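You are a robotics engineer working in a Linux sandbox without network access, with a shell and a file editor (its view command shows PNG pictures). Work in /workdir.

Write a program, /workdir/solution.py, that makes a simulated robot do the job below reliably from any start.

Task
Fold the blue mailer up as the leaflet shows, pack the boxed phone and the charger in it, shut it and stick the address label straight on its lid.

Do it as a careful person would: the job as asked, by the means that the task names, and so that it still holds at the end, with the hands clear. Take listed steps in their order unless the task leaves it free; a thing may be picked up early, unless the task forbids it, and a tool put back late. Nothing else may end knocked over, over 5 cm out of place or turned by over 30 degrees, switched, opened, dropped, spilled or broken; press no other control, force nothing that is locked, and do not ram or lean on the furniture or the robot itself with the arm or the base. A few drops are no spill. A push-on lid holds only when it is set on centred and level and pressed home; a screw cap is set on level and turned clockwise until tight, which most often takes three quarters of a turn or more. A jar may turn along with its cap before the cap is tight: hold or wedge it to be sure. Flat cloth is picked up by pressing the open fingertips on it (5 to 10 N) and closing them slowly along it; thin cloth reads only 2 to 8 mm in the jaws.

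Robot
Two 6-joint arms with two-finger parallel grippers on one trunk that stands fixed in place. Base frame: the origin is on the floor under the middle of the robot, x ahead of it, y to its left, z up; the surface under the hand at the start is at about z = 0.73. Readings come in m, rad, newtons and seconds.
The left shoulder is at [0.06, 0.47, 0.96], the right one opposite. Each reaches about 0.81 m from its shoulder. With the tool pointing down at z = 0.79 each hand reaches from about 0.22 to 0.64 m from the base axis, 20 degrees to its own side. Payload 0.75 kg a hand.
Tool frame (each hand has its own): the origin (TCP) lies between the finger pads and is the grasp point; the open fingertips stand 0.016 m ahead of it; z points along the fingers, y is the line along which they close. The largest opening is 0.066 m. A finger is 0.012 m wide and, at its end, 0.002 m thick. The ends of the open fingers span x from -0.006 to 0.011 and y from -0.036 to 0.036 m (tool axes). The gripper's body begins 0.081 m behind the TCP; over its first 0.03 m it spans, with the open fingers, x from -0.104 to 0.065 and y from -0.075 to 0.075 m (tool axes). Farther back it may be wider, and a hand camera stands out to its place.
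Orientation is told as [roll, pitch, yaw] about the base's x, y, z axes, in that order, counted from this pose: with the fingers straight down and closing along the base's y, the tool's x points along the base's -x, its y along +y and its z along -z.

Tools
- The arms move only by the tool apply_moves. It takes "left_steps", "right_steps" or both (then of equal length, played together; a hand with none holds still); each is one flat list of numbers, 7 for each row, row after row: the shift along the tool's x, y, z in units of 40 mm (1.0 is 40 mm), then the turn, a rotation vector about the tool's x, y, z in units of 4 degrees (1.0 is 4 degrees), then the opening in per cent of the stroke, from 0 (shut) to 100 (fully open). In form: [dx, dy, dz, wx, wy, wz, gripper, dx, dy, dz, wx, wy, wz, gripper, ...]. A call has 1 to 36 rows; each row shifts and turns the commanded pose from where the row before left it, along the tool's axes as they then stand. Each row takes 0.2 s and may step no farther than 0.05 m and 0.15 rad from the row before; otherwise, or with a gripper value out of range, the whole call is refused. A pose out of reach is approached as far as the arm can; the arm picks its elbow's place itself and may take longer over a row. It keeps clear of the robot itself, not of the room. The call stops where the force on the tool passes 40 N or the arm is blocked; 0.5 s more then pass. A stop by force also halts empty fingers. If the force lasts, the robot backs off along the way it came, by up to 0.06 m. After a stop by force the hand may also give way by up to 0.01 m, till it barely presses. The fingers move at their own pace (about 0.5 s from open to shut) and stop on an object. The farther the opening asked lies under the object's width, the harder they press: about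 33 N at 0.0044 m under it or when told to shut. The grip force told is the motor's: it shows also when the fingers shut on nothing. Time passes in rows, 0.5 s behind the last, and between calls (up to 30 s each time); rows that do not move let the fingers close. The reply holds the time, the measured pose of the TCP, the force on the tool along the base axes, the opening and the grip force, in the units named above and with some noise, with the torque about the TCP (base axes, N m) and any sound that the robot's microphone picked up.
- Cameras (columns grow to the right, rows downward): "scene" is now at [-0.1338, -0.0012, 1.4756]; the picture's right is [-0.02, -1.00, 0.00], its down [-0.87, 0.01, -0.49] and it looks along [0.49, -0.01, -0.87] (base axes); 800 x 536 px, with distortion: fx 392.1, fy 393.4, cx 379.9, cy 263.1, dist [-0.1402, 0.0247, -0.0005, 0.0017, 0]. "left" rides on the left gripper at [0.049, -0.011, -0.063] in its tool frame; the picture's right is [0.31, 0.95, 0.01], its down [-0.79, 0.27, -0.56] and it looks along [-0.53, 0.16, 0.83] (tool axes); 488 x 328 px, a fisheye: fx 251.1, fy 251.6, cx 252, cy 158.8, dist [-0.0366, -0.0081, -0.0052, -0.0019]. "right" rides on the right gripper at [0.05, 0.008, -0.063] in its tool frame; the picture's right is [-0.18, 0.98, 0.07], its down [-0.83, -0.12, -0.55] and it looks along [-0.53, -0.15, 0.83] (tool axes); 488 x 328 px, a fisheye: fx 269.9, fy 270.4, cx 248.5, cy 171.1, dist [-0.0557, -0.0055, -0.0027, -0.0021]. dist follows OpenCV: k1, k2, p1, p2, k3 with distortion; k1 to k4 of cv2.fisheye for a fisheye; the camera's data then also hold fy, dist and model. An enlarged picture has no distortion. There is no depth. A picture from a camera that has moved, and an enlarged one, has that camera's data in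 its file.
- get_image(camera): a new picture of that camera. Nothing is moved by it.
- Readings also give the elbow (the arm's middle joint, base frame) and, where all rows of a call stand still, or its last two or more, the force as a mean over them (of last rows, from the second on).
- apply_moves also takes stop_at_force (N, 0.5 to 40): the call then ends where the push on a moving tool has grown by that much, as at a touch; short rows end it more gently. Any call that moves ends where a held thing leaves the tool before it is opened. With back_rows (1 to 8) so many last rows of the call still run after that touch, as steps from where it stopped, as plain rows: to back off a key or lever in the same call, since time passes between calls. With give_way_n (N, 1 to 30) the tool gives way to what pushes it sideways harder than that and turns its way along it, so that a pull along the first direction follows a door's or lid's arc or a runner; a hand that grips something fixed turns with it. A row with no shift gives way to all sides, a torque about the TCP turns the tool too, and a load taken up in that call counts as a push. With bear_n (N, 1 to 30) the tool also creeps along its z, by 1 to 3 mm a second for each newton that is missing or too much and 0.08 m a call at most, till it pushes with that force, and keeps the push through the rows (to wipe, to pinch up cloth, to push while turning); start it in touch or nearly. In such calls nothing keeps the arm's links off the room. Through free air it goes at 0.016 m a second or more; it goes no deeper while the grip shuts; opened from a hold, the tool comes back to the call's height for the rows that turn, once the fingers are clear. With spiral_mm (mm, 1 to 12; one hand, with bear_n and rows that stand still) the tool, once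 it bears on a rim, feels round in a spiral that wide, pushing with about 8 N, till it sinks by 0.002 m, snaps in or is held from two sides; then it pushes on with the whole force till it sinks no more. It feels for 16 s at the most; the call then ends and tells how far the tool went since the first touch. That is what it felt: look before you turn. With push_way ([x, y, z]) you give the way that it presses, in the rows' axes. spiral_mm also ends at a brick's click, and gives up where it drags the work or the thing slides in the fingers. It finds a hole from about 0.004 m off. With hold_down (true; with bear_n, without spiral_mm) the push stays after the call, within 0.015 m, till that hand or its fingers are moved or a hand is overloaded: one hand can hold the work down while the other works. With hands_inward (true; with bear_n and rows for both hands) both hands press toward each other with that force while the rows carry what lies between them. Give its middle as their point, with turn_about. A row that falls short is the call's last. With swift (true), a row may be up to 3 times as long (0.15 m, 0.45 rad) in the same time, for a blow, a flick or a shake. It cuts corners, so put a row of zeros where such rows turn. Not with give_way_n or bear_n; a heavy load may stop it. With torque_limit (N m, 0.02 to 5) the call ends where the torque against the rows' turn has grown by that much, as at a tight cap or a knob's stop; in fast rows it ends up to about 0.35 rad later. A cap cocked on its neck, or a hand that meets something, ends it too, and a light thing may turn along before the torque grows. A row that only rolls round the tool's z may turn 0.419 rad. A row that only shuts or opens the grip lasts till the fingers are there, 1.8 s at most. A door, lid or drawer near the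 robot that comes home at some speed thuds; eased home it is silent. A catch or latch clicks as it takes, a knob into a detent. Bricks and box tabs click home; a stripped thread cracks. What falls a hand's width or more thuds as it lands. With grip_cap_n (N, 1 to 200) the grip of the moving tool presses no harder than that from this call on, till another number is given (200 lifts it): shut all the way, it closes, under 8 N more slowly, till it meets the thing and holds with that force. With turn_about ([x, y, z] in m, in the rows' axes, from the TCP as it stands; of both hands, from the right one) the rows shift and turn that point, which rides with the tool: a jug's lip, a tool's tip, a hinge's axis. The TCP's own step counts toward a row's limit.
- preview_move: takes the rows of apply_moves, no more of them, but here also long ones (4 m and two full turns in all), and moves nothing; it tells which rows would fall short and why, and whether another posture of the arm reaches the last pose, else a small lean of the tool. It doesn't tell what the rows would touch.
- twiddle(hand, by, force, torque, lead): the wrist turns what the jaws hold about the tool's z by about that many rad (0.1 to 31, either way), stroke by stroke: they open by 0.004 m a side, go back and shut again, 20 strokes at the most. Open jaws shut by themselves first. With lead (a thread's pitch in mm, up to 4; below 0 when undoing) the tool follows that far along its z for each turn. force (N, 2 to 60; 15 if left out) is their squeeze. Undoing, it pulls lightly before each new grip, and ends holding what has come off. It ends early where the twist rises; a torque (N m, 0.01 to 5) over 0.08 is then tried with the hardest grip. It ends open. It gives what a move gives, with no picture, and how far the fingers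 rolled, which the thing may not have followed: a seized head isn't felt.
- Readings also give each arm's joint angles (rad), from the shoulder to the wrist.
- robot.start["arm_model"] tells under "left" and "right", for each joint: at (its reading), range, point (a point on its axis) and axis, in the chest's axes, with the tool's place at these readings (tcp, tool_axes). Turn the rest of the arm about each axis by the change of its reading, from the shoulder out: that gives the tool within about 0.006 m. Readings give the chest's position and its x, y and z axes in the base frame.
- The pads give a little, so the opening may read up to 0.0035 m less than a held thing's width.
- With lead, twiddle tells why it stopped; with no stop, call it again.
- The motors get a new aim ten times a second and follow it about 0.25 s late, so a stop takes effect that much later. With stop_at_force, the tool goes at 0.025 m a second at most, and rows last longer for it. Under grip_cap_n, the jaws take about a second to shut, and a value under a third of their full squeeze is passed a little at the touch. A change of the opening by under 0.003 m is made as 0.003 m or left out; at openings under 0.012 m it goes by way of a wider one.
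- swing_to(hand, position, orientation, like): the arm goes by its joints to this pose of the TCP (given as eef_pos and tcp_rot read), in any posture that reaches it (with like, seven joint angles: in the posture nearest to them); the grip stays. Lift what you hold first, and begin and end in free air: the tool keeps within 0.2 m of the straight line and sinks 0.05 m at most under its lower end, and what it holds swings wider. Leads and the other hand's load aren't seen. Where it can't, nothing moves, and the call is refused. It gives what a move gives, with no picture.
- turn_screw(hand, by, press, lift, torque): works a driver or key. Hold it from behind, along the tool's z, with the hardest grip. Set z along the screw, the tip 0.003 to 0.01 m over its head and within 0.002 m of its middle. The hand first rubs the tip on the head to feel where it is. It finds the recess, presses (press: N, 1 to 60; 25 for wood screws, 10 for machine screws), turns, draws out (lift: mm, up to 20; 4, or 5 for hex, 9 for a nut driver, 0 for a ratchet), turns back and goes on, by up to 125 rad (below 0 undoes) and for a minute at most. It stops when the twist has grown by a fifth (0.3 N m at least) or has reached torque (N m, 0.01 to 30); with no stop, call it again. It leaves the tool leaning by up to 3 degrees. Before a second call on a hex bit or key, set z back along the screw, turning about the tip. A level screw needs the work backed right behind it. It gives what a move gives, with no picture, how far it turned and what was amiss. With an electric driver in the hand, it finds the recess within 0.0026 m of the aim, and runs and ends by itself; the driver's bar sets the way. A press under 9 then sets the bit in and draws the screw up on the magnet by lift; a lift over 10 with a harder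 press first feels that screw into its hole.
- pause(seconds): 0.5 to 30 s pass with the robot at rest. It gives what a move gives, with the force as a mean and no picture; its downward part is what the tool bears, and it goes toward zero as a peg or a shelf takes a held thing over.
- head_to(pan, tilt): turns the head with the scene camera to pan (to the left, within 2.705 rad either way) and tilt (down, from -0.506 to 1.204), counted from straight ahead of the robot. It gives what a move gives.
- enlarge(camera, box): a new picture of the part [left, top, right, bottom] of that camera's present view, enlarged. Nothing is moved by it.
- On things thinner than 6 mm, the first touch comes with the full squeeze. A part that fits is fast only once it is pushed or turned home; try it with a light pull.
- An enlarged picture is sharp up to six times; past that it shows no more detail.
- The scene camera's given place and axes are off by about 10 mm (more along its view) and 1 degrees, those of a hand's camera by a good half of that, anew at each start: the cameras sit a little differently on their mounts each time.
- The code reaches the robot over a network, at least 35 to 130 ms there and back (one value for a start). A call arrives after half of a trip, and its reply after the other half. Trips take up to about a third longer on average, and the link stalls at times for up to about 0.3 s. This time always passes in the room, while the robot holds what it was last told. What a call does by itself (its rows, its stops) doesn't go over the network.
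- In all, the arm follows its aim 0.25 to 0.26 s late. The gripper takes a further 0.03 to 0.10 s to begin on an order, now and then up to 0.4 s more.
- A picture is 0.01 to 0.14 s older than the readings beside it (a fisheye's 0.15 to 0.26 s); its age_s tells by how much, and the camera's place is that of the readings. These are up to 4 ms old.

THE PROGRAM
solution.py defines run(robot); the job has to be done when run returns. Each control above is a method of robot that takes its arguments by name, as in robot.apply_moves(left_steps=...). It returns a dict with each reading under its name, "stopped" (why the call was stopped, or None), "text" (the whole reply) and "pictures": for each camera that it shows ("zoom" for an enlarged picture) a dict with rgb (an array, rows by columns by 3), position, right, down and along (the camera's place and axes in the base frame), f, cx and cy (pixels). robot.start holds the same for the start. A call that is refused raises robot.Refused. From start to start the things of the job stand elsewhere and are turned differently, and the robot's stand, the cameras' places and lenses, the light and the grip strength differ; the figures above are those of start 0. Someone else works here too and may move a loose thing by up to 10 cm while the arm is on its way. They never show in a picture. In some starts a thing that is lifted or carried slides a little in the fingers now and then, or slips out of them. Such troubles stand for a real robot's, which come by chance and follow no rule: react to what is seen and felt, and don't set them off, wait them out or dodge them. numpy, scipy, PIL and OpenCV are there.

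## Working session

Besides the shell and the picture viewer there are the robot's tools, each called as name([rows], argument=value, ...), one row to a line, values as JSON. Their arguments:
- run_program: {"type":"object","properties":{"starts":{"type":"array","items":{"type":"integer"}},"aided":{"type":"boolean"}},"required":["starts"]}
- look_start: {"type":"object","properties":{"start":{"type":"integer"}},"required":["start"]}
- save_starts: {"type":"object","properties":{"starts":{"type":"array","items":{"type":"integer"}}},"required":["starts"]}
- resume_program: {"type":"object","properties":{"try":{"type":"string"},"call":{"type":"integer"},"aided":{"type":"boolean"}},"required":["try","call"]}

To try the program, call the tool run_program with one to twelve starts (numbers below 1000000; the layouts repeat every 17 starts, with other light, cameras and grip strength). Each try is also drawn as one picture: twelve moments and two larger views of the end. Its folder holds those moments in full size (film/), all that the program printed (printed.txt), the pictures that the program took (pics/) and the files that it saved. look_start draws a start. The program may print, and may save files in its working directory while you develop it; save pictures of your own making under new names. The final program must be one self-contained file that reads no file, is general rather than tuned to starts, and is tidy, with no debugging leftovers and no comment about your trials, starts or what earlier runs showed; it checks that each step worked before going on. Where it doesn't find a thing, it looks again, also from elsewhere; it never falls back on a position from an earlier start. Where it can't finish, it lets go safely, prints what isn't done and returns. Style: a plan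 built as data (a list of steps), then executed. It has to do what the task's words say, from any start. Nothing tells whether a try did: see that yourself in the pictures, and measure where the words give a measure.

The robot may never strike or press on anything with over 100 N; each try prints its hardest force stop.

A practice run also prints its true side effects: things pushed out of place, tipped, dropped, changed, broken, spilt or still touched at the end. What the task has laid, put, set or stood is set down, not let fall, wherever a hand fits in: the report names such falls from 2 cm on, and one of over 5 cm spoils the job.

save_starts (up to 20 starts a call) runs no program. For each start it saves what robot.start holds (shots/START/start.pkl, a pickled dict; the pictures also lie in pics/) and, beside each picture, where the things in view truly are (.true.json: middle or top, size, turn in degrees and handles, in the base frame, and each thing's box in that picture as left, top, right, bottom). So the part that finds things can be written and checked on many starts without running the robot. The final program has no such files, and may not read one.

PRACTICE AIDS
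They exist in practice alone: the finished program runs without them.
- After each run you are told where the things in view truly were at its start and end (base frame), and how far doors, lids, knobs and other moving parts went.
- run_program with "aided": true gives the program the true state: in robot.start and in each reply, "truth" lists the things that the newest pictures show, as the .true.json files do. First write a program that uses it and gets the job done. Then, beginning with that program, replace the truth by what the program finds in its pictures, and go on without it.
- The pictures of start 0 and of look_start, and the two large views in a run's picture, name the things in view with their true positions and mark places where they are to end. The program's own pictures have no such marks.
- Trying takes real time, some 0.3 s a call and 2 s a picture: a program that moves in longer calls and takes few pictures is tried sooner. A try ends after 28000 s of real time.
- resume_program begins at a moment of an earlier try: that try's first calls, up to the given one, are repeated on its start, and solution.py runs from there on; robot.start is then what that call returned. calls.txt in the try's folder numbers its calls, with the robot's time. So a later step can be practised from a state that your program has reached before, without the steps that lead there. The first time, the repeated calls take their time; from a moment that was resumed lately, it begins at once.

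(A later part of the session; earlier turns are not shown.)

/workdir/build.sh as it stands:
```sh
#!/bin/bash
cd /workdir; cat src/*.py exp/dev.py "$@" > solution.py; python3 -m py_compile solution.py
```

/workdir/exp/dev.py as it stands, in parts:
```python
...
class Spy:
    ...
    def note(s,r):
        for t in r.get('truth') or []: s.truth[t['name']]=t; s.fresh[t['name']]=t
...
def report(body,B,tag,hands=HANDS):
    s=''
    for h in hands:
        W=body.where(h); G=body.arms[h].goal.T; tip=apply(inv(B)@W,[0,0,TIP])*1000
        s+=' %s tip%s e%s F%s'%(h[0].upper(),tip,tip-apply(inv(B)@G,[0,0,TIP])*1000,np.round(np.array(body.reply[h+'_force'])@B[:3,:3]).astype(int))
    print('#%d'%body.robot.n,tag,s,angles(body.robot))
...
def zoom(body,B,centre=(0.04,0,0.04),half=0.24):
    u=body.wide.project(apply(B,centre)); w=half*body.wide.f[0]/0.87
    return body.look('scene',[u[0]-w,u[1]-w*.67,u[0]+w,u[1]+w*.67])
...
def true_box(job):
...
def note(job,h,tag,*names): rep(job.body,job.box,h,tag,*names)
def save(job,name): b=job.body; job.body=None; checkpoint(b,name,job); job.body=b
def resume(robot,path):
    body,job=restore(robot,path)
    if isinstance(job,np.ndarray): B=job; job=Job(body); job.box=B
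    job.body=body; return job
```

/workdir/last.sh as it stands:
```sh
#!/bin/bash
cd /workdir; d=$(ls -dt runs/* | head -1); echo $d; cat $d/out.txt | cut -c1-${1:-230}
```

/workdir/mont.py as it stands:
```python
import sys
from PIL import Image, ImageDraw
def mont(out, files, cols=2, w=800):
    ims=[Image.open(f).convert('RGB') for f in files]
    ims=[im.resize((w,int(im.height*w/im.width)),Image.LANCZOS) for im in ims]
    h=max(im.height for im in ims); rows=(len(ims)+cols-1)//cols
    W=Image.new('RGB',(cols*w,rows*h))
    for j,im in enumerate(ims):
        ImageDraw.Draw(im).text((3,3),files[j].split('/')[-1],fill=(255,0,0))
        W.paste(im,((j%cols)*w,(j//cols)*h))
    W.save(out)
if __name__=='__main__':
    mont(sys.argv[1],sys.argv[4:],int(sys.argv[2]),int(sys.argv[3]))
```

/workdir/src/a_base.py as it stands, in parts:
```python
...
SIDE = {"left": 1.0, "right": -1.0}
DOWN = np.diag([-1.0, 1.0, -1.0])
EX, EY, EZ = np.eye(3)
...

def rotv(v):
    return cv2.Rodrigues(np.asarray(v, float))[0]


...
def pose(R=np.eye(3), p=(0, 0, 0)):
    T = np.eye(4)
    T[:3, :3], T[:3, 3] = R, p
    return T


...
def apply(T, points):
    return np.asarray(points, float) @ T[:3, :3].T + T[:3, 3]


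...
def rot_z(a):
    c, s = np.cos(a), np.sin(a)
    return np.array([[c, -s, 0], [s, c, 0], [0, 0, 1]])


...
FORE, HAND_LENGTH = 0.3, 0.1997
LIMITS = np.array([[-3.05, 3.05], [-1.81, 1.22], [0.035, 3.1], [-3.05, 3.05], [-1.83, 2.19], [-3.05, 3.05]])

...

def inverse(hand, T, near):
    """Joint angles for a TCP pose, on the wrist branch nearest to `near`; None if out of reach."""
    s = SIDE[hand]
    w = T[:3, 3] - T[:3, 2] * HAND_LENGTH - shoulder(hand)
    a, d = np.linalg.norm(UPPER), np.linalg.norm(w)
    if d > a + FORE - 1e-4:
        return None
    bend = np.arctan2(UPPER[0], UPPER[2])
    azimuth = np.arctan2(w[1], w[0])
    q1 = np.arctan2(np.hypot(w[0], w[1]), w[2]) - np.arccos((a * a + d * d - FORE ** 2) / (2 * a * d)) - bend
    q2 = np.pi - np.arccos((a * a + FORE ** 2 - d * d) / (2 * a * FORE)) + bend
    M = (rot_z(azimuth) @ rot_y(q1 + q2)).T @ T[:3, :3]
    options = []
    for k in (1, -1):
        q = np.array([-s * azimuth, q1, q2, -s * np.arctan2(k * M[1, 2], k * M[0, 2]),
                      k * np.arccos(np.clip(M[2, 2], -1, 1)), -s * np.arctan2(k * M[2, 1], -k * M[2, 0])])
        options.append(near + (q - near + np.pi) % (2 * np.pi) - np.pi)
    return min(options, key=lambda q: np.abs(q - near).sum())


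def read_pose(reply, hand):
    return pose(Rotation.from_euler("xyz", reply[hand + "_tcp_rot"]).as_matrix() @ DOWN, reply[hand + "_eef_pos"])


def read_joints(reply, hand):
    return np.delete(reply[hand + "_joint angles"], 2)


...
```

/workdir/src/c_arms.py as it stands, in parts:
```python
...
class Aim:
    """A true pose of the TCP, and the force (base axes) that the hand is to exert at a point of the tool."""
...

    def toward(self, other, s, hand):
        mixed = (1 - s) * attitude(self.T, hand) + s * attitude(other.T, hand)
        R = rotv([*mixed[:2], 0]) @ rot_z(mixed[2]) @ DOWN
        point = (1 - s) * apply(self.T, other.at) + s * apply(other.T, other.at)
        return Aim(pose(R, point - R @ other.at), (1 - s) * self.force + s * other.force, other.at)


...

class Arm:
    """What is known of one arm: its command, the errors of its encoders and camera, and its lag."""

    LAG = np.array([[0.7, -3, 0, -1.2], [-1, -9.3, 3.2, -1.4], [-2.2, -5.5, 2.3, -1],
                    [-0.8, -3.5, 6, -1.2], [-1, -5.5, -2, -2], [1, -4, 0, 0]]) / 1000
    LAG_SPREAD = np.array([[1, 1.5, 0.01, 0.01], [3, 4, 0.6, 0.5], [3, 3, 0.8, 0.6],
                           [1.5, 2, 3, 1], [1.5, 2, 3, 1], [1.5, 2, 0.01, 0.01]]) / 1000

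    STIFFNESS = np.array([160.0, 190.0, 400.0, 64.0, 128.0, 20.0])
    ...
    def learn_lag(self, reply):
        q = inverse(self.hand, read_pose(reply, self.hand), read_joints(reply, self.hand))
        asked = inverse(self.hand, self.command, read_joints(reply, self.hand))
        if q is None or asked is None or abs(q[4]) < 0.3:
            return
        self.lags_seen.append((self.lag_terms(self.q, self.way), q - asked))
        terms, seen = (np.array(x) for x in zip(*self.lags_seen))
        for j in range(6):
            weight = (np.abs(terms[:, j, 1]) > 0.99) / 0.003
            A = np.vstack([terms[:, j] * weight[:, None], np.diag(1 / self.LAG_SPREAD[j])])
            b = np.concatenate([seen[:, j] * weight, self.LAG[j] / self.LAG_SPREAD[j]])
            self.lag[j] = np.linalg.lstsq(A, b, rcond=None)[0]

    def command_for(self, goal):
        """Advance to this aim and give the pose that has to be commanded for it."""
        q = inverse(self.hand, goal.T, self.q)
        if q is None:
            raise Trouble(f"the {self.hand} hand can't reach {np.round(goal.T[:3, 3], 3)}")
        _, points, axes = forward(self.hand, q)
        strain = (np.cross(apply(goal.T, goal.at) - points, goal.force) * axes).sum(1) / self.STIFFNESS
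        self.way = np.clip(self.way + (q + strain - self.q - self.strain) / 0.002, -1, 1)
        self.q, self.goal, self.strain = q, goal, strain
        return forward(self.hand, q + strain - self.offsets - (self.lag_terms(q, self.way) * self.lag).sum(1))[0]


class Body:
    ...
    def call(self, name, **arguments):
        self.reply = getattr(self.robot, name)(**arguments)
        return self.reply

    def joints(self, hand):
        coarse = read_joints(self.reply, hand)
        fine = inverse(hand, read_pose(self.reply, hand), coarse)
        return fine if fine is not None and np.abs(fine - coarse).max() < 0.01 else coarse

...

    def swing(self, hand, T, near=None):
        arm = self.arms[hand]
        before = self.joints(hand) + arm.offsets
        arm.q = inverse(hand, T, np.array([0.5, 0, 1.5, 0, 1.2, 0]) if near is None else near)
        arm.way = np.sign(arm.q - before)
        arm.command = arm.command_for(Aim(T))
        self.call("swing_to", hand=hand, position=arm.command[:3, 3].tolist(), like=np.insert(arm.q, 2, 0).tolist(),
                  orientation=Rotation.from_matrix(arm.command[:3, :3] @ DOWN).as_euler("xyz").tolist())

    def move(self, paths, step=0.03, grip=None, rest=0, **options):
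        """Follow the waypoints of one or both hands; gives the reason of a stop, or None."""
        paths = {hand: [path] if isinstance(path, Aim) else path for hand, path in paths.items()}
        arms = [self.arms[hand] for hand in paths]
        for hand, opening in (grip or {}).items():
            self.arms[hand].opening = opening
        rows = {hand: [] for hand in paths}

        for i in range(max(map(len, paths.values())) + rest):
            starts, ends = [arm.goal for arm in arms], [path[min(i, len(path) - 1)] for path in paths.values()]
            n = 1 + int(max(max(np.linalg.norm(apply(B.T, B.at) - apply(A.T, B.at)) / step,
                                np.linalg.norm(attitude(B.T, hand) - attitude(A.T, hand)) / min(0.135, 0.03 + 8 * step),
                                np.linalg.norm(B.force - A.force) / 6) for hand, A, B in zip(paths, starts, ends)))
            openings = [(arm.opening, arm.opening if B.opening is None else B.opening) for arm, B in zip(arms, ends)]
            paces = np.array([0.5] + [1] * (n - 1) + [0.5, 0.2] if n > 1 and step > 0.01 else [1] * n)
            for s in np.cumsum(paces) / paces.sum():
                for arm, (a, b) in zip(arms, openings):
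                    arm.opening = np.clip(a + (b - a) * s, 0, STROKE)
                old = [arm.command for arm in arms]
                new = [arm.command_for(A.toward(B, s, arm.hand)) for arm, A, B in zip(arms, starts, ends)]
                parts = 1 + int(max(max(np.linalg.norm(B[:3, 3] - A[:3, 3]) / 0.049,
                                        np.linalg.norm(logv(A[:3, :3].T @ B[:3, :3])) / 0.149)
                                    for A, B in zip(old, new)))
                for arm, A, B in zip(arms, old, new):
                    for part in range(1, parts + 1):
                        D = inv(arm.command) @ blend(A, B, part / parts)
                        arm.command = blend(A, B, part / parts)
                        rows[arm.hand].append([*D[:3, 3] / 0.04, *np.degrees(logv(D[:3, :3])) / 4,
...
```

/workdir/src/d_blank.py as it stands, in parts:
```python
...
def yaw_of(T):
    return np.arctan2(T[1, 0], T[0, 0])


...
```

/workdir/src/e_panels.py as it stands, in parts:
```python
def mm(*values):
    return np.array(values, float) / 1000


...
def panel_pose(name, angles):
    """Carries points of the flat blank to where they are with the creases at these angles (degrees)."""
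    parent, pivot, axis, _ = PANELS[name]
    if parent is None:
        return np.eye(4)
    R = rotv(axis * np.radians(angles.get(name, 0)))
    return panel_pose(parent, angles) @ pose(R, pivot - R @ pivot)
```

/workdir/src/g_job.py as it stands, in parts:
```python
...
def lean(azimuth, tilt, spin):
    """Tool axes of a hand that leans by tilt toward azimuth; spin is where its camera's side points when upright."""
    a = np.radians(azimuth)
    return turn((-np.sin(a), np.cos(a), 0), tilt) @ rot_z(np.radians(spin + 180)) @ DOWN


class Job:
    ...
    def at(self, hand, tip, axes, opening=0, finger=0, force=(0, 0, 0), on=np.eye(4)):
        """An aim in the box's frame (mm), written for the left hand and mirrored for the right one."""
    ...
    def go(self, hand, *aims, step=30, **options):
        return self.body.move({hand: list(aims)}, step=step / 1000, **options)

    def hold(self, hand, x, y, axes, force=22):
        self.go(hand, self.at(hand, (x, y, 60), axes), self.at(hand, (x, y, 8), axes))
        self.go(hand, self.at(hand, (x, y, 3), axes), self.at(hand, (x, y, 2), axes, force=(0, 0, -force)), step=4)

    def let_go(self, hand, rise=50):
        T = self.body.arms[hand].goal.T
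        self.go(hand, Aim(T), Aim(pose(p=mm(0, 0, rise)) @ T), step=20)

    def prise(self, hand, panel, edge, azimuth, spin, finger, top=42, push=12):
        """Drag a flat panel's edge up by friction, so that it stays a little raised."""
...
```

```bash
cd /workdir; python3 - <<'E'
s=open('/workdir/src/c_arms.py').read()
old=s[s.index("    def toward(self, other, s, hand):"):s.index("class Arm:")]
new='''    def toward(self, other, s, change):
        mixed = attitude(self.T) + s * change
        R = rotv([*mixed[:2], 0]) @ rot_z(mixed[2]) @ DOWN
        point = (1 - s) * apply(self.T, other.at) + s * apply(other.T, other.at)
        return Aim(pose(R, point - R @ other.at), (1 - s) * self.force + s * other.force, other.at)


def attitude(T):
    """The hand's lean, as a level rotation vector, and its spin."""
    axis = np.cross(-EZ, T[:3, 2])
    tilt = axis / (np.linalg.norm(axis) + 1e-12) * np.arccos(np.clip(-T[2, 2], -1, 1))
    return np.array([*tilt[:2], yaw_of(rotv(-tilt) @ T[:3, :3] @ DOWN)])


'''
s=s.replace(old,new)
s=s.replace('''    def command_for(self, goal):''','''    def turn_to(self, T):
        """The change of attitude that leads to T within the range of the wrist."""
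        change = attitude(T) - attitude(self.goal.T)
        q = inverse(self.hand, T)
        roll = 0 if q is None else SIDE[self.hand] * (q[5] - self.q[5])
        change[2] = roll + wrap(change[2] - roll)
        return change

    def command_for(self, goal):''')
old=s[s.index("            n = 1 + int(max(max(np.linalg.norm(apply(B.T"):s.index("            openings = [")]
new='''            turns = [arm.turn_to(B.T) for arm, B in zip(arms, ends)]
            n = 1 + int(max(max(np.linalg.norm(apply(B.T, B.at) - apply(A.T, B.at)) / step,
                                np.linalg.norm(change) / min(0.135, 0.03 + 8 * step),
                                np.linalg.norm(B.force - A.force) / 6) for A, B, change in zip(starts, ends, turns)))
'''
s=s.replace(old,new).replace("A.toward(B, s, arm.hand)) for arm, A, B in zip(arms, starts, ends)]","A.toward(B, s, change)) for arm, A, B, change in zip(arms, starts, ends, turns)]")
s=s.replace("q = inverse(self.hand, goal.T, self.q)\n        if q is None:","q = inverse(self.hand, goal.T)\n        if q is None or (q - self.offsets < LIMITS[:, 0]).any() or (q - self.offsets > LIMITS[:, 1]).any():")
s=s.replace("{np.round(goal.T[:3, 3], 3)}\")","{np.round(goal.T[:3, 3] * 1000)} {q}\")")
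s=s.replace("inverse(self.hand, read_pose(reply, self.hand), read_joints(reply, self.hand))","inverse(self.hand, read_pose(reply, self.hand))").replace("inverse(self.hand, self.command, read_joints(reply, self.hand))","inverse(self.hand, self.command)")
s=s.replace("inverse(hand, read_pose(self.reply, hand), coarse)","inverse(hand, read_pose(self.reply, hand))").replace("inverse(hand, T, np.array([0.5, 0, 1.5, 0, 1.2, 0]) if near is None else near)","inverse(hand, T)").replace("def swing(self, hand, T, near=None)","def swing(self, hand, T)")
open('/workdir/src/c_arms.py','w').write(s)
s=open('/workdir/src/a_base.py').read()
old=s[s.index("    options = []"):s.index("def read_pose")]
s=s.replace(old,'''    return np.array([-s * azimuth, q1, q2, -s * np.arctan2(M[1, 2], M[0, 2]),
                     np.arccos(np.clip(M[2, 2], -1, 1)), -s * np.arctan2(M[2, 1], -M[2, 0])])


''').replace("def inverse(hand, T, near):","def inverse(hand, T):").replace("on the wrist branch nearest to `near`;","with the elbow up and the wrist bent down;")
s=s.replace("def rotv(v):","def wrap(angle):\n    return (angle + np.pi) % (2 * np.pi) - np.pi\n\n\ndef rotv(v):").replace("[-1.83, 2.19]","[0.2, 2.19]")
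open('/workdir/src/a_base.py','w').write(s)
E
cat > exp/e12.py <<'E'
def main(robot):
    job=resume(robot,'018_start8/ck_cal.pkl'); body=job.body
    h='left'; o='right'; N=('Lwg','LID','BW'); x=176
    job.hold(o,170,35,lean(130,20,270),26)
    job.prise(h,'left wing',(170,131.8),90,180,1,top=48); note(job,h,'free',*N); true_box(job)
    job.let_go(h,70); job.let_go(o); job.hold(o,-10,55,lean(150,15,270),20)
    R=lean(90,50,0)
    job.go(h,job.at(h,(x,150,80),lean(90,50,180),30,1),job.at(h,(x,150,80),R,30,1),job.at(h,(x,142,8),R,30,1),job.at(h,(x,136,2.5),R,30,1)); job.go(h,job.at(h,(x,122,2.5),R,30,1),step=6); note(job,h,'under',*N); print(body.joints(h))
    def G(w,b=0,l=0,g=0,F=(0,0,0)): return job.at(h,(x,110,0 if g else 1.5),lean(90,90,0),g,1*0-1,F,panel_pose('left wing',{'left wing':w,'back':b,'lid':l}))
    job.go(h,G(40,g=30),G(40,g=15),G(40),step=6,rest=3); note(job,h,'pinch',*N)
    zoom(body,job.box); save(job,'wing')
    for a,w in ((15,40),(30,35),(45,20),(60,10),(75,0),(85,0)):
        job.go(h,G(w,a,6,F=(0,0,2)),step=10); note(job,h,a,*N)
    job.let_go(o); job.go(o,job.at(o,(-20,230,120),lean(0,0,200)))
    for a,w in ((100,-5),(115,-12),(130,-20),(140,-25),(150,-28),(158,-32)):
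        job.go(h,G(w,a,6),step=10); zoom(body,job.box); note(job,h,a,*N)
    body.call('pause',seconds=12)
    for a,w,l in ((140,-20,4),(125,-12,3),(110,-8,2),(92,-5,1)):
        job.go(h,G(w,a,l),step=15); note(job,h,a,*N)
    T=body.arms[h].goal.T; job.go(h,Aim(T,opening=0.04),rest=2); job.go(h,Aim(T@pose(p=(0,0,-0.05))))
    zoom(body,job.box); report(body,job.box,'end'); save(job,'up')
E
sed -i 's/R,30,1)/R,30,-1)/g' exp/e12.py
./build.sh exp/e12.py
```

```text
(no output)
```

resume_program(try="018_start8", call=30, aided=true)

```text
start 8: the program ran to its end; ended at 117 s after 42 calls; force stops 0; side effects: none; picture: runs/020_start8/film.png
truly, at the start (base frame, m): blue mailer middle [0.338, 0.002, 0.728], turned -83.0 degrees; boxed phone middle [0.522, 0.42, 0.735], turned -39.0 degrees; blue mailer inside top [0.342, 0.002, 0.73], turned -83.0 degrees; charger middle [0.52, 0.267, 0.736], turned -76.0 degrees; address label middle [0.505, -0.302, 0.802], turned -90.0 degrees; blue mailer left inner wall middle [0.315, 0.188, 0.728], turned to -0.0 degrees (shut 90.0, open 0.0); blue mailer left wall top middle [0.319, 0.156, 0.728], turned to -0.0 degrees (shut 90.0, open 0.0); blue mailer left outer wall middle [0.323, 0.124, 0.728], turned to -0.0 degrees (shut 90.0, open 0.0); blue mailer left back ear middle [0.403, 0.123, 0.728], turned to 0.0 degrees (shut 90.0, open 0.0); blue mailer left lid wing middle [0.484, 0.124, 0.728], turned to 0.0 degrees (shut 90.0, open 0.0); blue mailer left front ear middle [0.245, 0.103, 0.728], turned to -0.0 degrees (shut 90.0, open 0.0); blue mailer back wall middle [0.418, 0.012, 0.728], turned to -0.0 degrees (shut 90.0, open 0.0); blue mailer right front ear middle [0.273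, -0.12, 0.728], turned to -0.0 degrees (shut 90.0, open 0.0); blue mailer front wall middle [0.258, -0.008, 0.728], turned to 0.0 degrees (shut 90.0, open 0.0); blue mailer right outer wall middle [0.353, -0.12, 0.728], turned to -0.0 degrees (shut 90.0, open 0.0); blue mailer lid middle [0.497, 0.021, 0.728], turned to -0.0 degrees (shut 90.0, open 0.0)
truly, at the end (base frame, m): blue mailer middle [0.329, 0.005, 0.728], turned -83.0 degrees; boxed phone middle [0.522, 0.42, 0.735], turned -39.0 degrees; blue mailer inside top [0.333, 0.005, 0.73], turned -83.0 degrees; charger middle [0.52, 0.267, 0.736], turned -76.0 degrees; address label middle [0.505, -0.302, 0.802], turned -90.0 degrees; blue mailer left lid wing middle [0.373, 0.114, 0.837], turned to -5.6 degrees (shut 90.0, open 0.0); blue mailer left back ear middle [0.369, 0.123, 0.756], turned to -1.4 degrees (shut 90.0, open 0.0); blue mailer left inner wall middle [0.306, 0.191, 0.729], turned to -0.0 degrees (shut 90.0, open 0.0); blue mailer left wall top middle [0.309, 0.159, 0.728], turned to 0.0 degrees (shut 90.0, open 0.0); blue mailer right inner wall middle [0.352, -0.182, 0.729], turned to -0.0 degrees (shut 90.0, open 0.0); blue mailer left outer wall middle [0.314, 0.127, 0.728], turned to 0.1 degrees (shut 90.0, open 0.0); blue mailer right lid wing middle [0.396, -0.091, 0.837], turned to 0.1 degrees (shut 90.0, open 0.0); blue mailer right wall top middle [0.348, -0.15, 0.729], turned to 0.0 degrees (shut 90.0, open 0.0); blue mailer lid middle [0.383, 0.011, 0.837], turned to 7.9 degrees (shut 90.0, open 0.0); blue mailer right outer wall middle [0.344, -0.118, 0.728], turned to 0.1 degrees (shut 90.0, open 0.0); blue mailer right back ear middle [0.397, -0.1, 0.756], turned to -1.4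 degrees (shut 90.0, open 0.0)
truly, parts that move: blue mailer left inner wall turns from 90 (shut) to 0 (open) degrees: -0 at the start, -0 to -0 on the way, -0 at the end; blue mailer left wall top turns from 90 (shut) to 0 (open) degrees: -0 at the start, -0 to -0 on the way, 0 at the end; blue mailer left outer wall turns from 90 (shut) to 0 (open) degrees: -0 at the start, -0 to 0.8 on the way, 0.1 at the end; blue mailer left back ear turns from 90 (shut) to 0 (open) degrees: 0 at the start, -13 to 0 on the way, -1.4 at the end; blue mailer left lid wing turns from 90 (shut) to 0 (open) degrees: 0 at the start, -29.4 to 39.7 on the way, -5.6 at the end; blue mailer left front ear turns from 90 (shut) to 0 (open) degrees: -0 at the start, -0 to 0.8 on the way, 0.8 at the end; blue mailer back wall turns from 90 (shut) to 0 (open) degrees: -0 at the start, -0 to 142.4 on the way, 84.6 at the end; blue mailer right front ear turns from 90 (shut) to 0 (open) degrees: -0 at the start, -0 to 0.4 on the way, 0.4 at the end
```

```bash
cd /workdir; ./last.sh 300; d=$(ls -dt runs/* | head -1); python3 mont.py pics/a.png 4 400 $d/pics/*zoom.png
```

```text
runs/020_start8
#34 prised [167 118  30] e[-2.9  1.8 -6.8] F[-5 16  7] q5 1.1 g65.9 37 [0.338, 0.0, 0.728] y6 t0
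#35 free [171 137  25] e[ 1.1 -1.1 -0.2] F[ 7 -6 -2] q5 1.0 g65.9 14/0/0 [0.338, 0.0, 0.728] y6 t0
#42 under [175 124   2] e[-1.2  2.5 -0.2] F[-4  3  2] q5 0.8 g31.0 14/0/0 [0.34, 0.002, 0.728] y7 t0
[0.4 0.8 1.6 1.4 0.8 2.5]
#43 pinch [174 103  19] e[-1.8 -0.7 -0.6] F[ 1 -2  1] q5 0.8 g1.8 39/-1/2 [0.339, 0.002, 0.728] y7 t0
CHECKPOINT wing call 44 t 72.8
#45 15 [161 103  56] e[-2.1 -0.4 -1.2] F[ 4 -4 -6] q5 0.6 g1.8 40/5/17 [0.339, 0.002, 0.728] y7 t0
#46 30 [145 104  80] e[-1.5 -0.8 -2.5] F[ 4 -2 -7] q5 0.7 g1.8 35/6/31 [0.339, 0.002, 0.728] y7 t0
#47 45 [124 108  98] e[-2.9  0.1 -2.5] F[ 2 -2 -1] q5 1.1 g1.8 19/7/45 [0.338, 0.002, 0.728] y8 t0
#48 60 [100 110 112] e[-2.9  0.1 -2.2] F[ 3 -3 -1] q5 1.3 g1.8 9/7/59 [0.337, 0.003, 0.728] y8 t0
#49 75 [ 74 110 121] e[-3.4  0.4 -2.7] F[-2 -2  1] q5 1.4 g1.8 -2/7/74 [0.336, 0.003, 0.728] y9 t0
#50 85 [ 54 110 124] e[-1.6 -0.1 -2.2] F[ 6 -2 -7] q5 1.4 g1.8 -2/8/83 [0.336, 0.003, 0.728] y9 t0
#54 100 [ 26 111 125] e[1.  1.5 1.4] F[ 3 -2 -3] q5 1.4 g1.8 -7/11/93 [0.334, 0.004, 0.731] y9 t2
#56 115 [ -2 110 115] e[0.3 0.8 1.3] F[ 2 -3 -2] q5 1.4 g1.8 -12/11/109 [0.332, 0.004, 0.73] y7 t1
#58 130 [-26 108 100] e[ 0.6 -0.   0.7] F[ 3 -2 -4] q5 1.2 g1.8 -19/10/125 [0.333, 0.004, 0.729] y6 t0
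#60 140 [-41 109  88] e[0.7 1.2 2. ] F[ 3 -3 -2] q5 1.1 g1.8 -23/10/135 [0.334, 0.005, 0.729] y6 t1
#62 150 [-50 107  75] e[4.5 0.  5.5] F[ 3 -1 -1] q5 1.0 g1.8 -26/18/139 [0.334, 0.004, 0.729] y6 t0
#64 158 [-56 104  65] e[ 6.3 -1.4  9.2] F[3 1 3] q5 0.9 g1.8 -29/24/141 [0.334, 0.002, 0.728] y6 t0
#66 140 [-42 110  86] e[-1.4  1.6  0.7] F[-3  3  4] q5 1.2 g1.8 -19/10/134 [0.331, 0.006, 0.728] y6 t0
#67 125 [-19 111 106] e[-1.1  1.8  0.6] F[-3  1  5] q5 1.4 g1.8 -11/10/119 [0.331, 0.006, 0.728] y7 t0
#68 110 [ 11 111 119] e[ 0.6  1.  -0.4] F[-3  1  6] q5 1.4 g1.8 -7/9/103 [0.33, 0.006, 0.728] y6 t0
#69 92 [ 46 111 124] e[-2.4  0.8 -1.9] F[-4  1  3] q5 1.4 g1.8 -6/8/85 [0.329, 0.004, 0.728] y7 t0
#72 end  L tip[ 53.8 161.5 123.3] e[ 0.9  1.8 -1. ] F[ 2 -2 -4] R tip[ -19.3 -230.3  119.9] e[-1.2  0.3 -0.1] F[ 4  3 -2] LID 8 Lbe -1 Low 0 Lwt 0 Liw 0 Lwg -6 Rbe -1 Row 0 Rwt 0 Riw 0 Rwg 0 | [0.329, 0.005, 0.728] y7 t0
CHECKPOINT up call 72 t 116.6
```

View /workdir/pics/a.png

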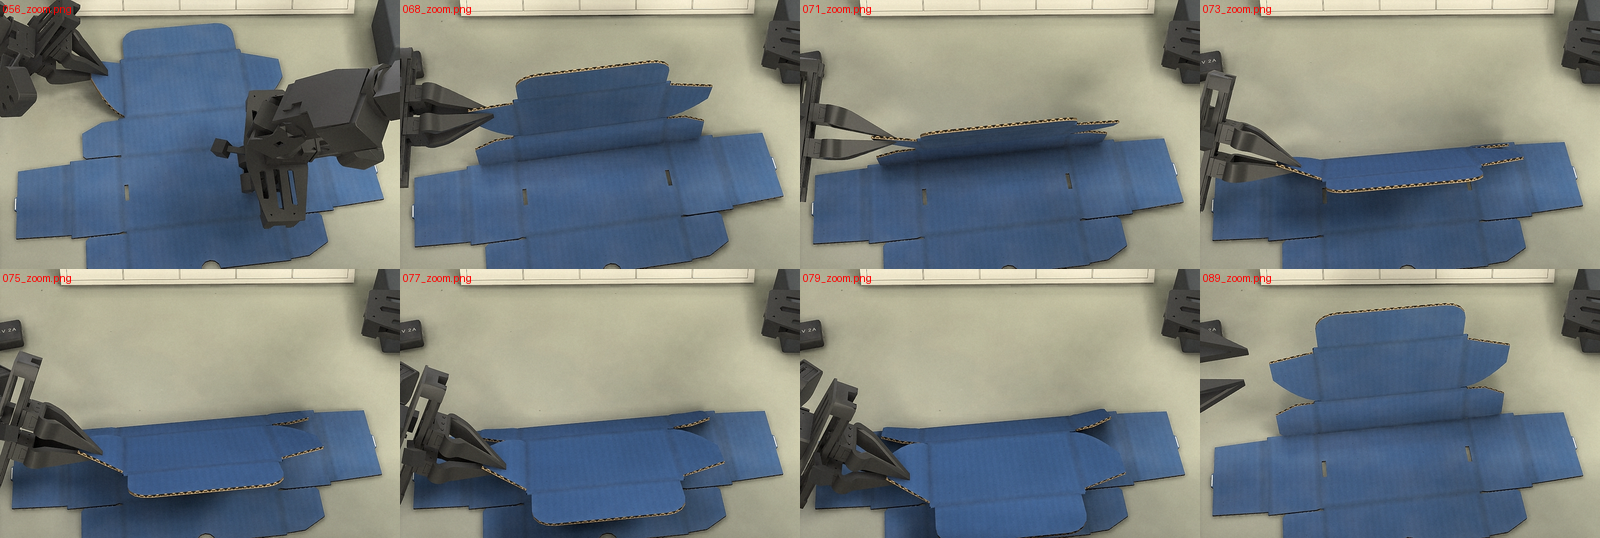

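```bash
cd /workdir; cat > exp/e13.py <<'E'
def main(robot):
    job=resume(robot,'020_start8/ck_wing.pkl'); body=job.body
    h='left'; o='right'; N=('Lwg','LID','BW','Lbe'); x=176
    def G(w,b=0,l=0,g=0,F=(0,0,0)): return job.at(h,(x,110,0 if g else 1.5),lean(90,90,0),g,-1,F,panel_pose('left wing',{'left wing':w,'back':b,'lid':l}))
    def P(a,off=0,F=0):
        T=panel_pose('back',{'back':a}); return job.at(o,1000*apply(T,mm(100,40,-1-off)),lean(45,28,270),force=F*T[:3,2])
    job.go(h,*[G(w,a,6,F=(0,0,2)) for a,w in ((15,40),(30,35),(45,20),(60,10),(75,0),(85,0))],step=10); note(job,h,85,*N)
    job.let_go(o); job.go(o,job.at(o,(-20,230,120),lean(0,0,270)))
    job.go(h,*[G(w,a,8) for a,w in ((100,-5),(115,-10),(128,-14))],step=10); zoom(body,job.box); note(job,h,128,*N); true_box(job)
    job.go(o,job.at(o,(60,200,110),lean(45,28,270)),P(128,45),P(128,6)); note(job,o,'near',*N)
    for a,l in ((128,6),(138,-8),(148,-22),(158,-36),(166,-50)):
        body.move({h:G(-12,a,l),o:P(a,0,8 if a<140 else 14)},step=0.006); zoom(body,job.box); note(job,h,a,*N); note(job,o,a)
    body.call('pause',seconds=12)
    for a,l in ((150,-35),(135,-25),(120,-18)):
        body.move({h:G(-5,a,l),o:P(a,0 if a>125 else 10,4 if a>125 else 0)},step=0.01); note(job,h,a,*N)
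    job.go(o,P(120,50),job.at(o,(80,220,110),lean(45,28,270)))
    job.go(h,G(0,105,-20),G(0,95,-22),step=15); note(job,h,95,*N)
    T=body.arms[h].goal.T; job.go(h,Aim(T,opening=0.04),rest=2); job.go(h,Aim(T@pose(p=(0,0,-0.05))))
    job.go(h,job.at(h,(60,200,140),lean(90,45,300)),job.at(h,(0,220,120),lean(0,0,270))); job.go(o,job.at(o,(0,220,120),lean(0,0,270)))
    zoom(body,job.box); report(body,job.box,'end'); true_box(job); save(job,'up')
E
./build.sh exp/e13.py
```

```text
(no output)
```

resume_program(try="020_start8", call=44, aided=true)

```text
start 8: the program ran to its end; ended at 127 s after 27 calls; force stops 2, the hardest at 49 N; side effects: none; picture: runs/021_start8/film.png
truly, at the start (base frame, m): blue mailer middle [0.338, 0.002, 0.728], turned -83.0 degrees; boxed phone middle [0.522, 0.42, 0.735], turned -39.0 degrees; blue mailer inside top [0.342, 0.002, 0.73], turned -83.0 degrees; charger middle [0.52, 0.267, 0.736], turned -76.0 degrees; address label middle [0.505, -0.302, 0.802], turned -90.0 degrees; blue mailer left inner wall middle [0.315, 0.188, 0.728], turned to -0.0 degrees (shut 90.0, open 0.0); blue mailer left wall top middle [0.319, 0.156, 0.728], turned to -0.0 degrees (shut 90.0, open 0.0); blue mailer left outer wall middle [0.323, 0.124, 0.728], turned to -0.0 degrees (shut 90.0, open 0.0); blue mailer left back ear middle [0.403, 0.123, 0.728], turned to 0.0 degrees (shut 90.0, open 0.0); blue mailer left lid wing middle [0.484, 0.124, 0.728], turned to 0.0 degrees (shut 90.0, open 0.0); blue mailer left front ear middle [0.245, 0.103, 0.728], turned to -0.0 degrees (shut 90.0, open 0.0); blue mailer back wall middle [0.418, 0.012, 0.728], turned to -0.0 degrees (shut 90.0, open 0.0); blue mailer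 right front ear middle [0.273, -0.12, 0.728], turned to -0.0 degrees (shut 90.0, open 0.0); blue mailer front wall middle [0.258, -0.008, 0.728], turned to 0.0 degrees (shut 90.0, open 0.0); blue mailer right outer wall middle [0.353, -0.12, 0.728], turned to -0.0 degrees (shut 90.0, open 0.0); blue mailer lid middle [0.497, 0.021, 0.728], turned to -0.0 degrees (shut 90.0, open 0.0)
truly, at the end (base frame, m): blue mailer middle [0.316, 0.007, 0.728], turned -82.0 degrees; boxed phone middle [0.522, 0.42, 0.735], turned -39.0 degrees; blue mailer inside top [0.32, 0.008, 0.73], turned -82.0 degrees; charger middle [0.52, 0.267, 0.736], turned -76.0 degrees; address label middle [0.505, -0.302, 0.802], turned -90.0 degrees; blue mailer left lid wing middle [0.386, 0.122, 0.832], turned to -1.0 degrees (shut 90.0, open 0.0); blue mailer left inner wall middle [0.289, 0.193, 0.729], turned to -0.0 degrees (shut 90.0, open 0.0); blue mailer right inner wall middle [0.343, -0.178, 0.729], turned to -0.0 degrees (shut 90.0, open 0.0); blue mailer right lid wing middle [0.416, -0.083, 0.832], turned to 0.1 degrees (shut 90.0, open 0.0); blue mailer left wall top middle [0.294, 0.162, 0.729], turned to -0.0 degrees (shut 90.0, open 0.0); blue mailer right wall top middle [0.338, -0.147, 0.729], turned to -0.0 degrees (shut 90.0, open 0.0); blue mailer left back ear middle [0.359, 0.127, 0.755], turned to -1.3 degrees (shut 90.0, open 0.0); blue mailer right back ear middle [0.392, -0.095, 0.755], turned to -1.4 degrees (shut 90.0, open 0.0); blue mailer left outer wall middle [0.298, 0.129, 0.728], turned to 0.2 degrees (shut 90.0, open 0.0); blue mailer right outer wall middle [0.334, -0.114, 0.729], turned to 0.5 degrees (shut 90.0, open 0.0); blue mailer right front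 ear middle [0.253, -0.115, 0.729], turned to 1.3 degrees (shut 90.0, open 0.0)
truly, parts that move: blue mailer left inner wall turns from 90 (shut) to 0 (open) degrees: -0 at the start, -0 to -0 on the way, -0 at the end; blue mailer left wall top turns from 90 (shut) to 0 (open) degrees: -0 at the start, -0 to -0 on the way, -0 at the end; blue mailer left outer wall turns from 90 (shut) to 0 (open) degrees: -0 at the start, -0 to 0.6 on the way, 0.2 at the end; blue mailer left back ear turns from 90 (shut) to 0 (open) degrees: 0 at the start, -12.8 to 0 on the way, -1.3 at the end; blue mailer left lid wing turns from 90 (shut) to 0 (open) degrees: 0 at the start, -13.4 to 39.4 on the way, -1 at the end; blue mailer left front ear turns from 90 (shut) to 0 (open) degrees: -0 at the start, -0 to 0.7 on the way, 0.7 at the end; blue mailer back wall turns from 90 (shut) to 0 (open) degrees: -0 at the start, -0 to 141.9 on the way, 73 at the end; blue mailer right front ear turns from 90 (shut) to 0 (open) degrees: -0 at the start, -0 to 1.3 on the way, 1.3 at the end
```

```bash
cd /workdir; ./last.sh 300; d=$(ls -dt runs/* | head -1); python3 mont.py pics/a.png 4 400 $d/pics/*zoom.png
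```

```text
runs/021_start8
#45 85 [ 52 110 124] e[-3.2 -0.2 -2.2] F[ 6 -5 -7] q5 1.4 g1.8 -2/7/84/0 [0.336, 0.003, 0.728] y9 t0
#49 128 [-26 110 100] e[1.5 1.  1.8] F[ 3 -1 -3] q5 1.3 g1.8 -13/11/123/0 [0.334, 0.006, 0.729] y6 t1
#50 near [ 32 -42  45] e[ 3.2 -2.1  0.1] F[ 7  5 -2] q5 1.2 g0.0 -13/10/124/0 [0.334, 0.006, 0.729] y6 t1
#52 128 [-30 109  97] e[-4.1 -0.3 -2.1] F[ 1 -4  0] q5 1.4 g1.8 -11/4/129/0 [0.326, 0.01, 0.729] y5 t0
#52 128 [ 16 -39  36] e[-7.2  1.3 -4.9] F[3 2 6] q5 1.2 g0.0  [0.326, 0.01, 0.729] y5 t0
#54 138 [-32 111  94] e[-2.1  1.3 -0.7] F[-3  0  5] q5 1.4 g1.8 -11/-4/135/-0 [0.326, 0.011, 0.728] y5 t0
#54 138 [ 13 -37  33] e[-3.9  2.7 -3. ] F[6 3 3] q5 1.1 g0.0  [0.326, 0.011, 0.728] y5 t0
#56 148 [-34 111  91] e[-1.8  1.4  2. ] F[-3  2  6] q5 1.4 g1.8 -10/-11/140/-5 [0.326, 0.011, 0.728] y5 t0
#56 148 [ 10 -37  30] e[-1.3  2.7  0.4] F[ 8  1 19] q5 1.1 g0.0  [0.326, 0.011, 0.728] y5 t0
   STOP 57 stopped in row 2 (left hand): the force on the tool passed its limit at 45 N (the readings are from after the stop); the commanded pose is now the mea
#58 158 [-33 111  90] e[0. 0. 0.] F[-2  2  6] q5 1.4 g1.8 -10/-16/142/-13 [0.325, 0.011, 0.728] y5 t0
#58 158 [ 10 -39  28] e[0. 0. 0.] F[-2 -4  5] q5 1.1 g0.0  [0.325, 0.011, 0.728] y5 t0
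   STOP 59 stopped in row 3 (left hand): the force on the tool passed its limit at 49 N (the readings are from after the stop); the commanded pose is now the mea
#60 166 [-27 111  95] e[0. 0. 0.] F[0 2 5] q5 1.4 g1.8 -9/-13/137/-6 [0.325, 0.011, 0.728] y4 t0
#60 166 [ 12 -38  30] e[0. 0. 0.] F[-4 -4  1] q5 1.1 g0.0  [0.325, 0.011, 0.728] y4 t0
#62 150 [-16 109 106] e[ 8.6 -0.8 14.4] F[ 6  8 18] q5 1.5 g1.8 1/-14/133/-1 [0.328, 0.012, 0.731] y1 t2
#63 135 [ -9 108 113] e[ 1.4 -1.9  7.2] F[-1  1  0] q5 1.5 g1.8 -2/-6/118/-1 [0.319, 0.008, 0.728] y4 t0
#64 120 [ 13 110 121] e[1.8 0.3 3.8] F[-2  1 -2] q5 1.5 g1.8 -2/-2/104/-1 [0.316, 0.011, 0.729] y4 t0
#66 95 [ 65 110 126] e[-0.2  0.3  3. ] F[-2  1  2] q5 1.4 g1.8 -1/-3/73/-1 [0.316, 0.008, 0.733] y8 t3
#71 end  L tip[  1.3 220.8 123.3] e[ 1.3 -1.2  3.3] F[-2  4  0] R tip[   2.1 -220.7  125.4] e[2.1 1.3 5.4] F[ 5  3 -1] Lbe -1 Low 0 Lwt 0 Liw 0 Lwg -1 Rfe 1 Rbe -1 Row 1 Rwt 0 Riw 0 Rwg 0 | [0.316, 0.007, 0.728] y8 t0
CHECKPOINT up call 71 t 126.6
```

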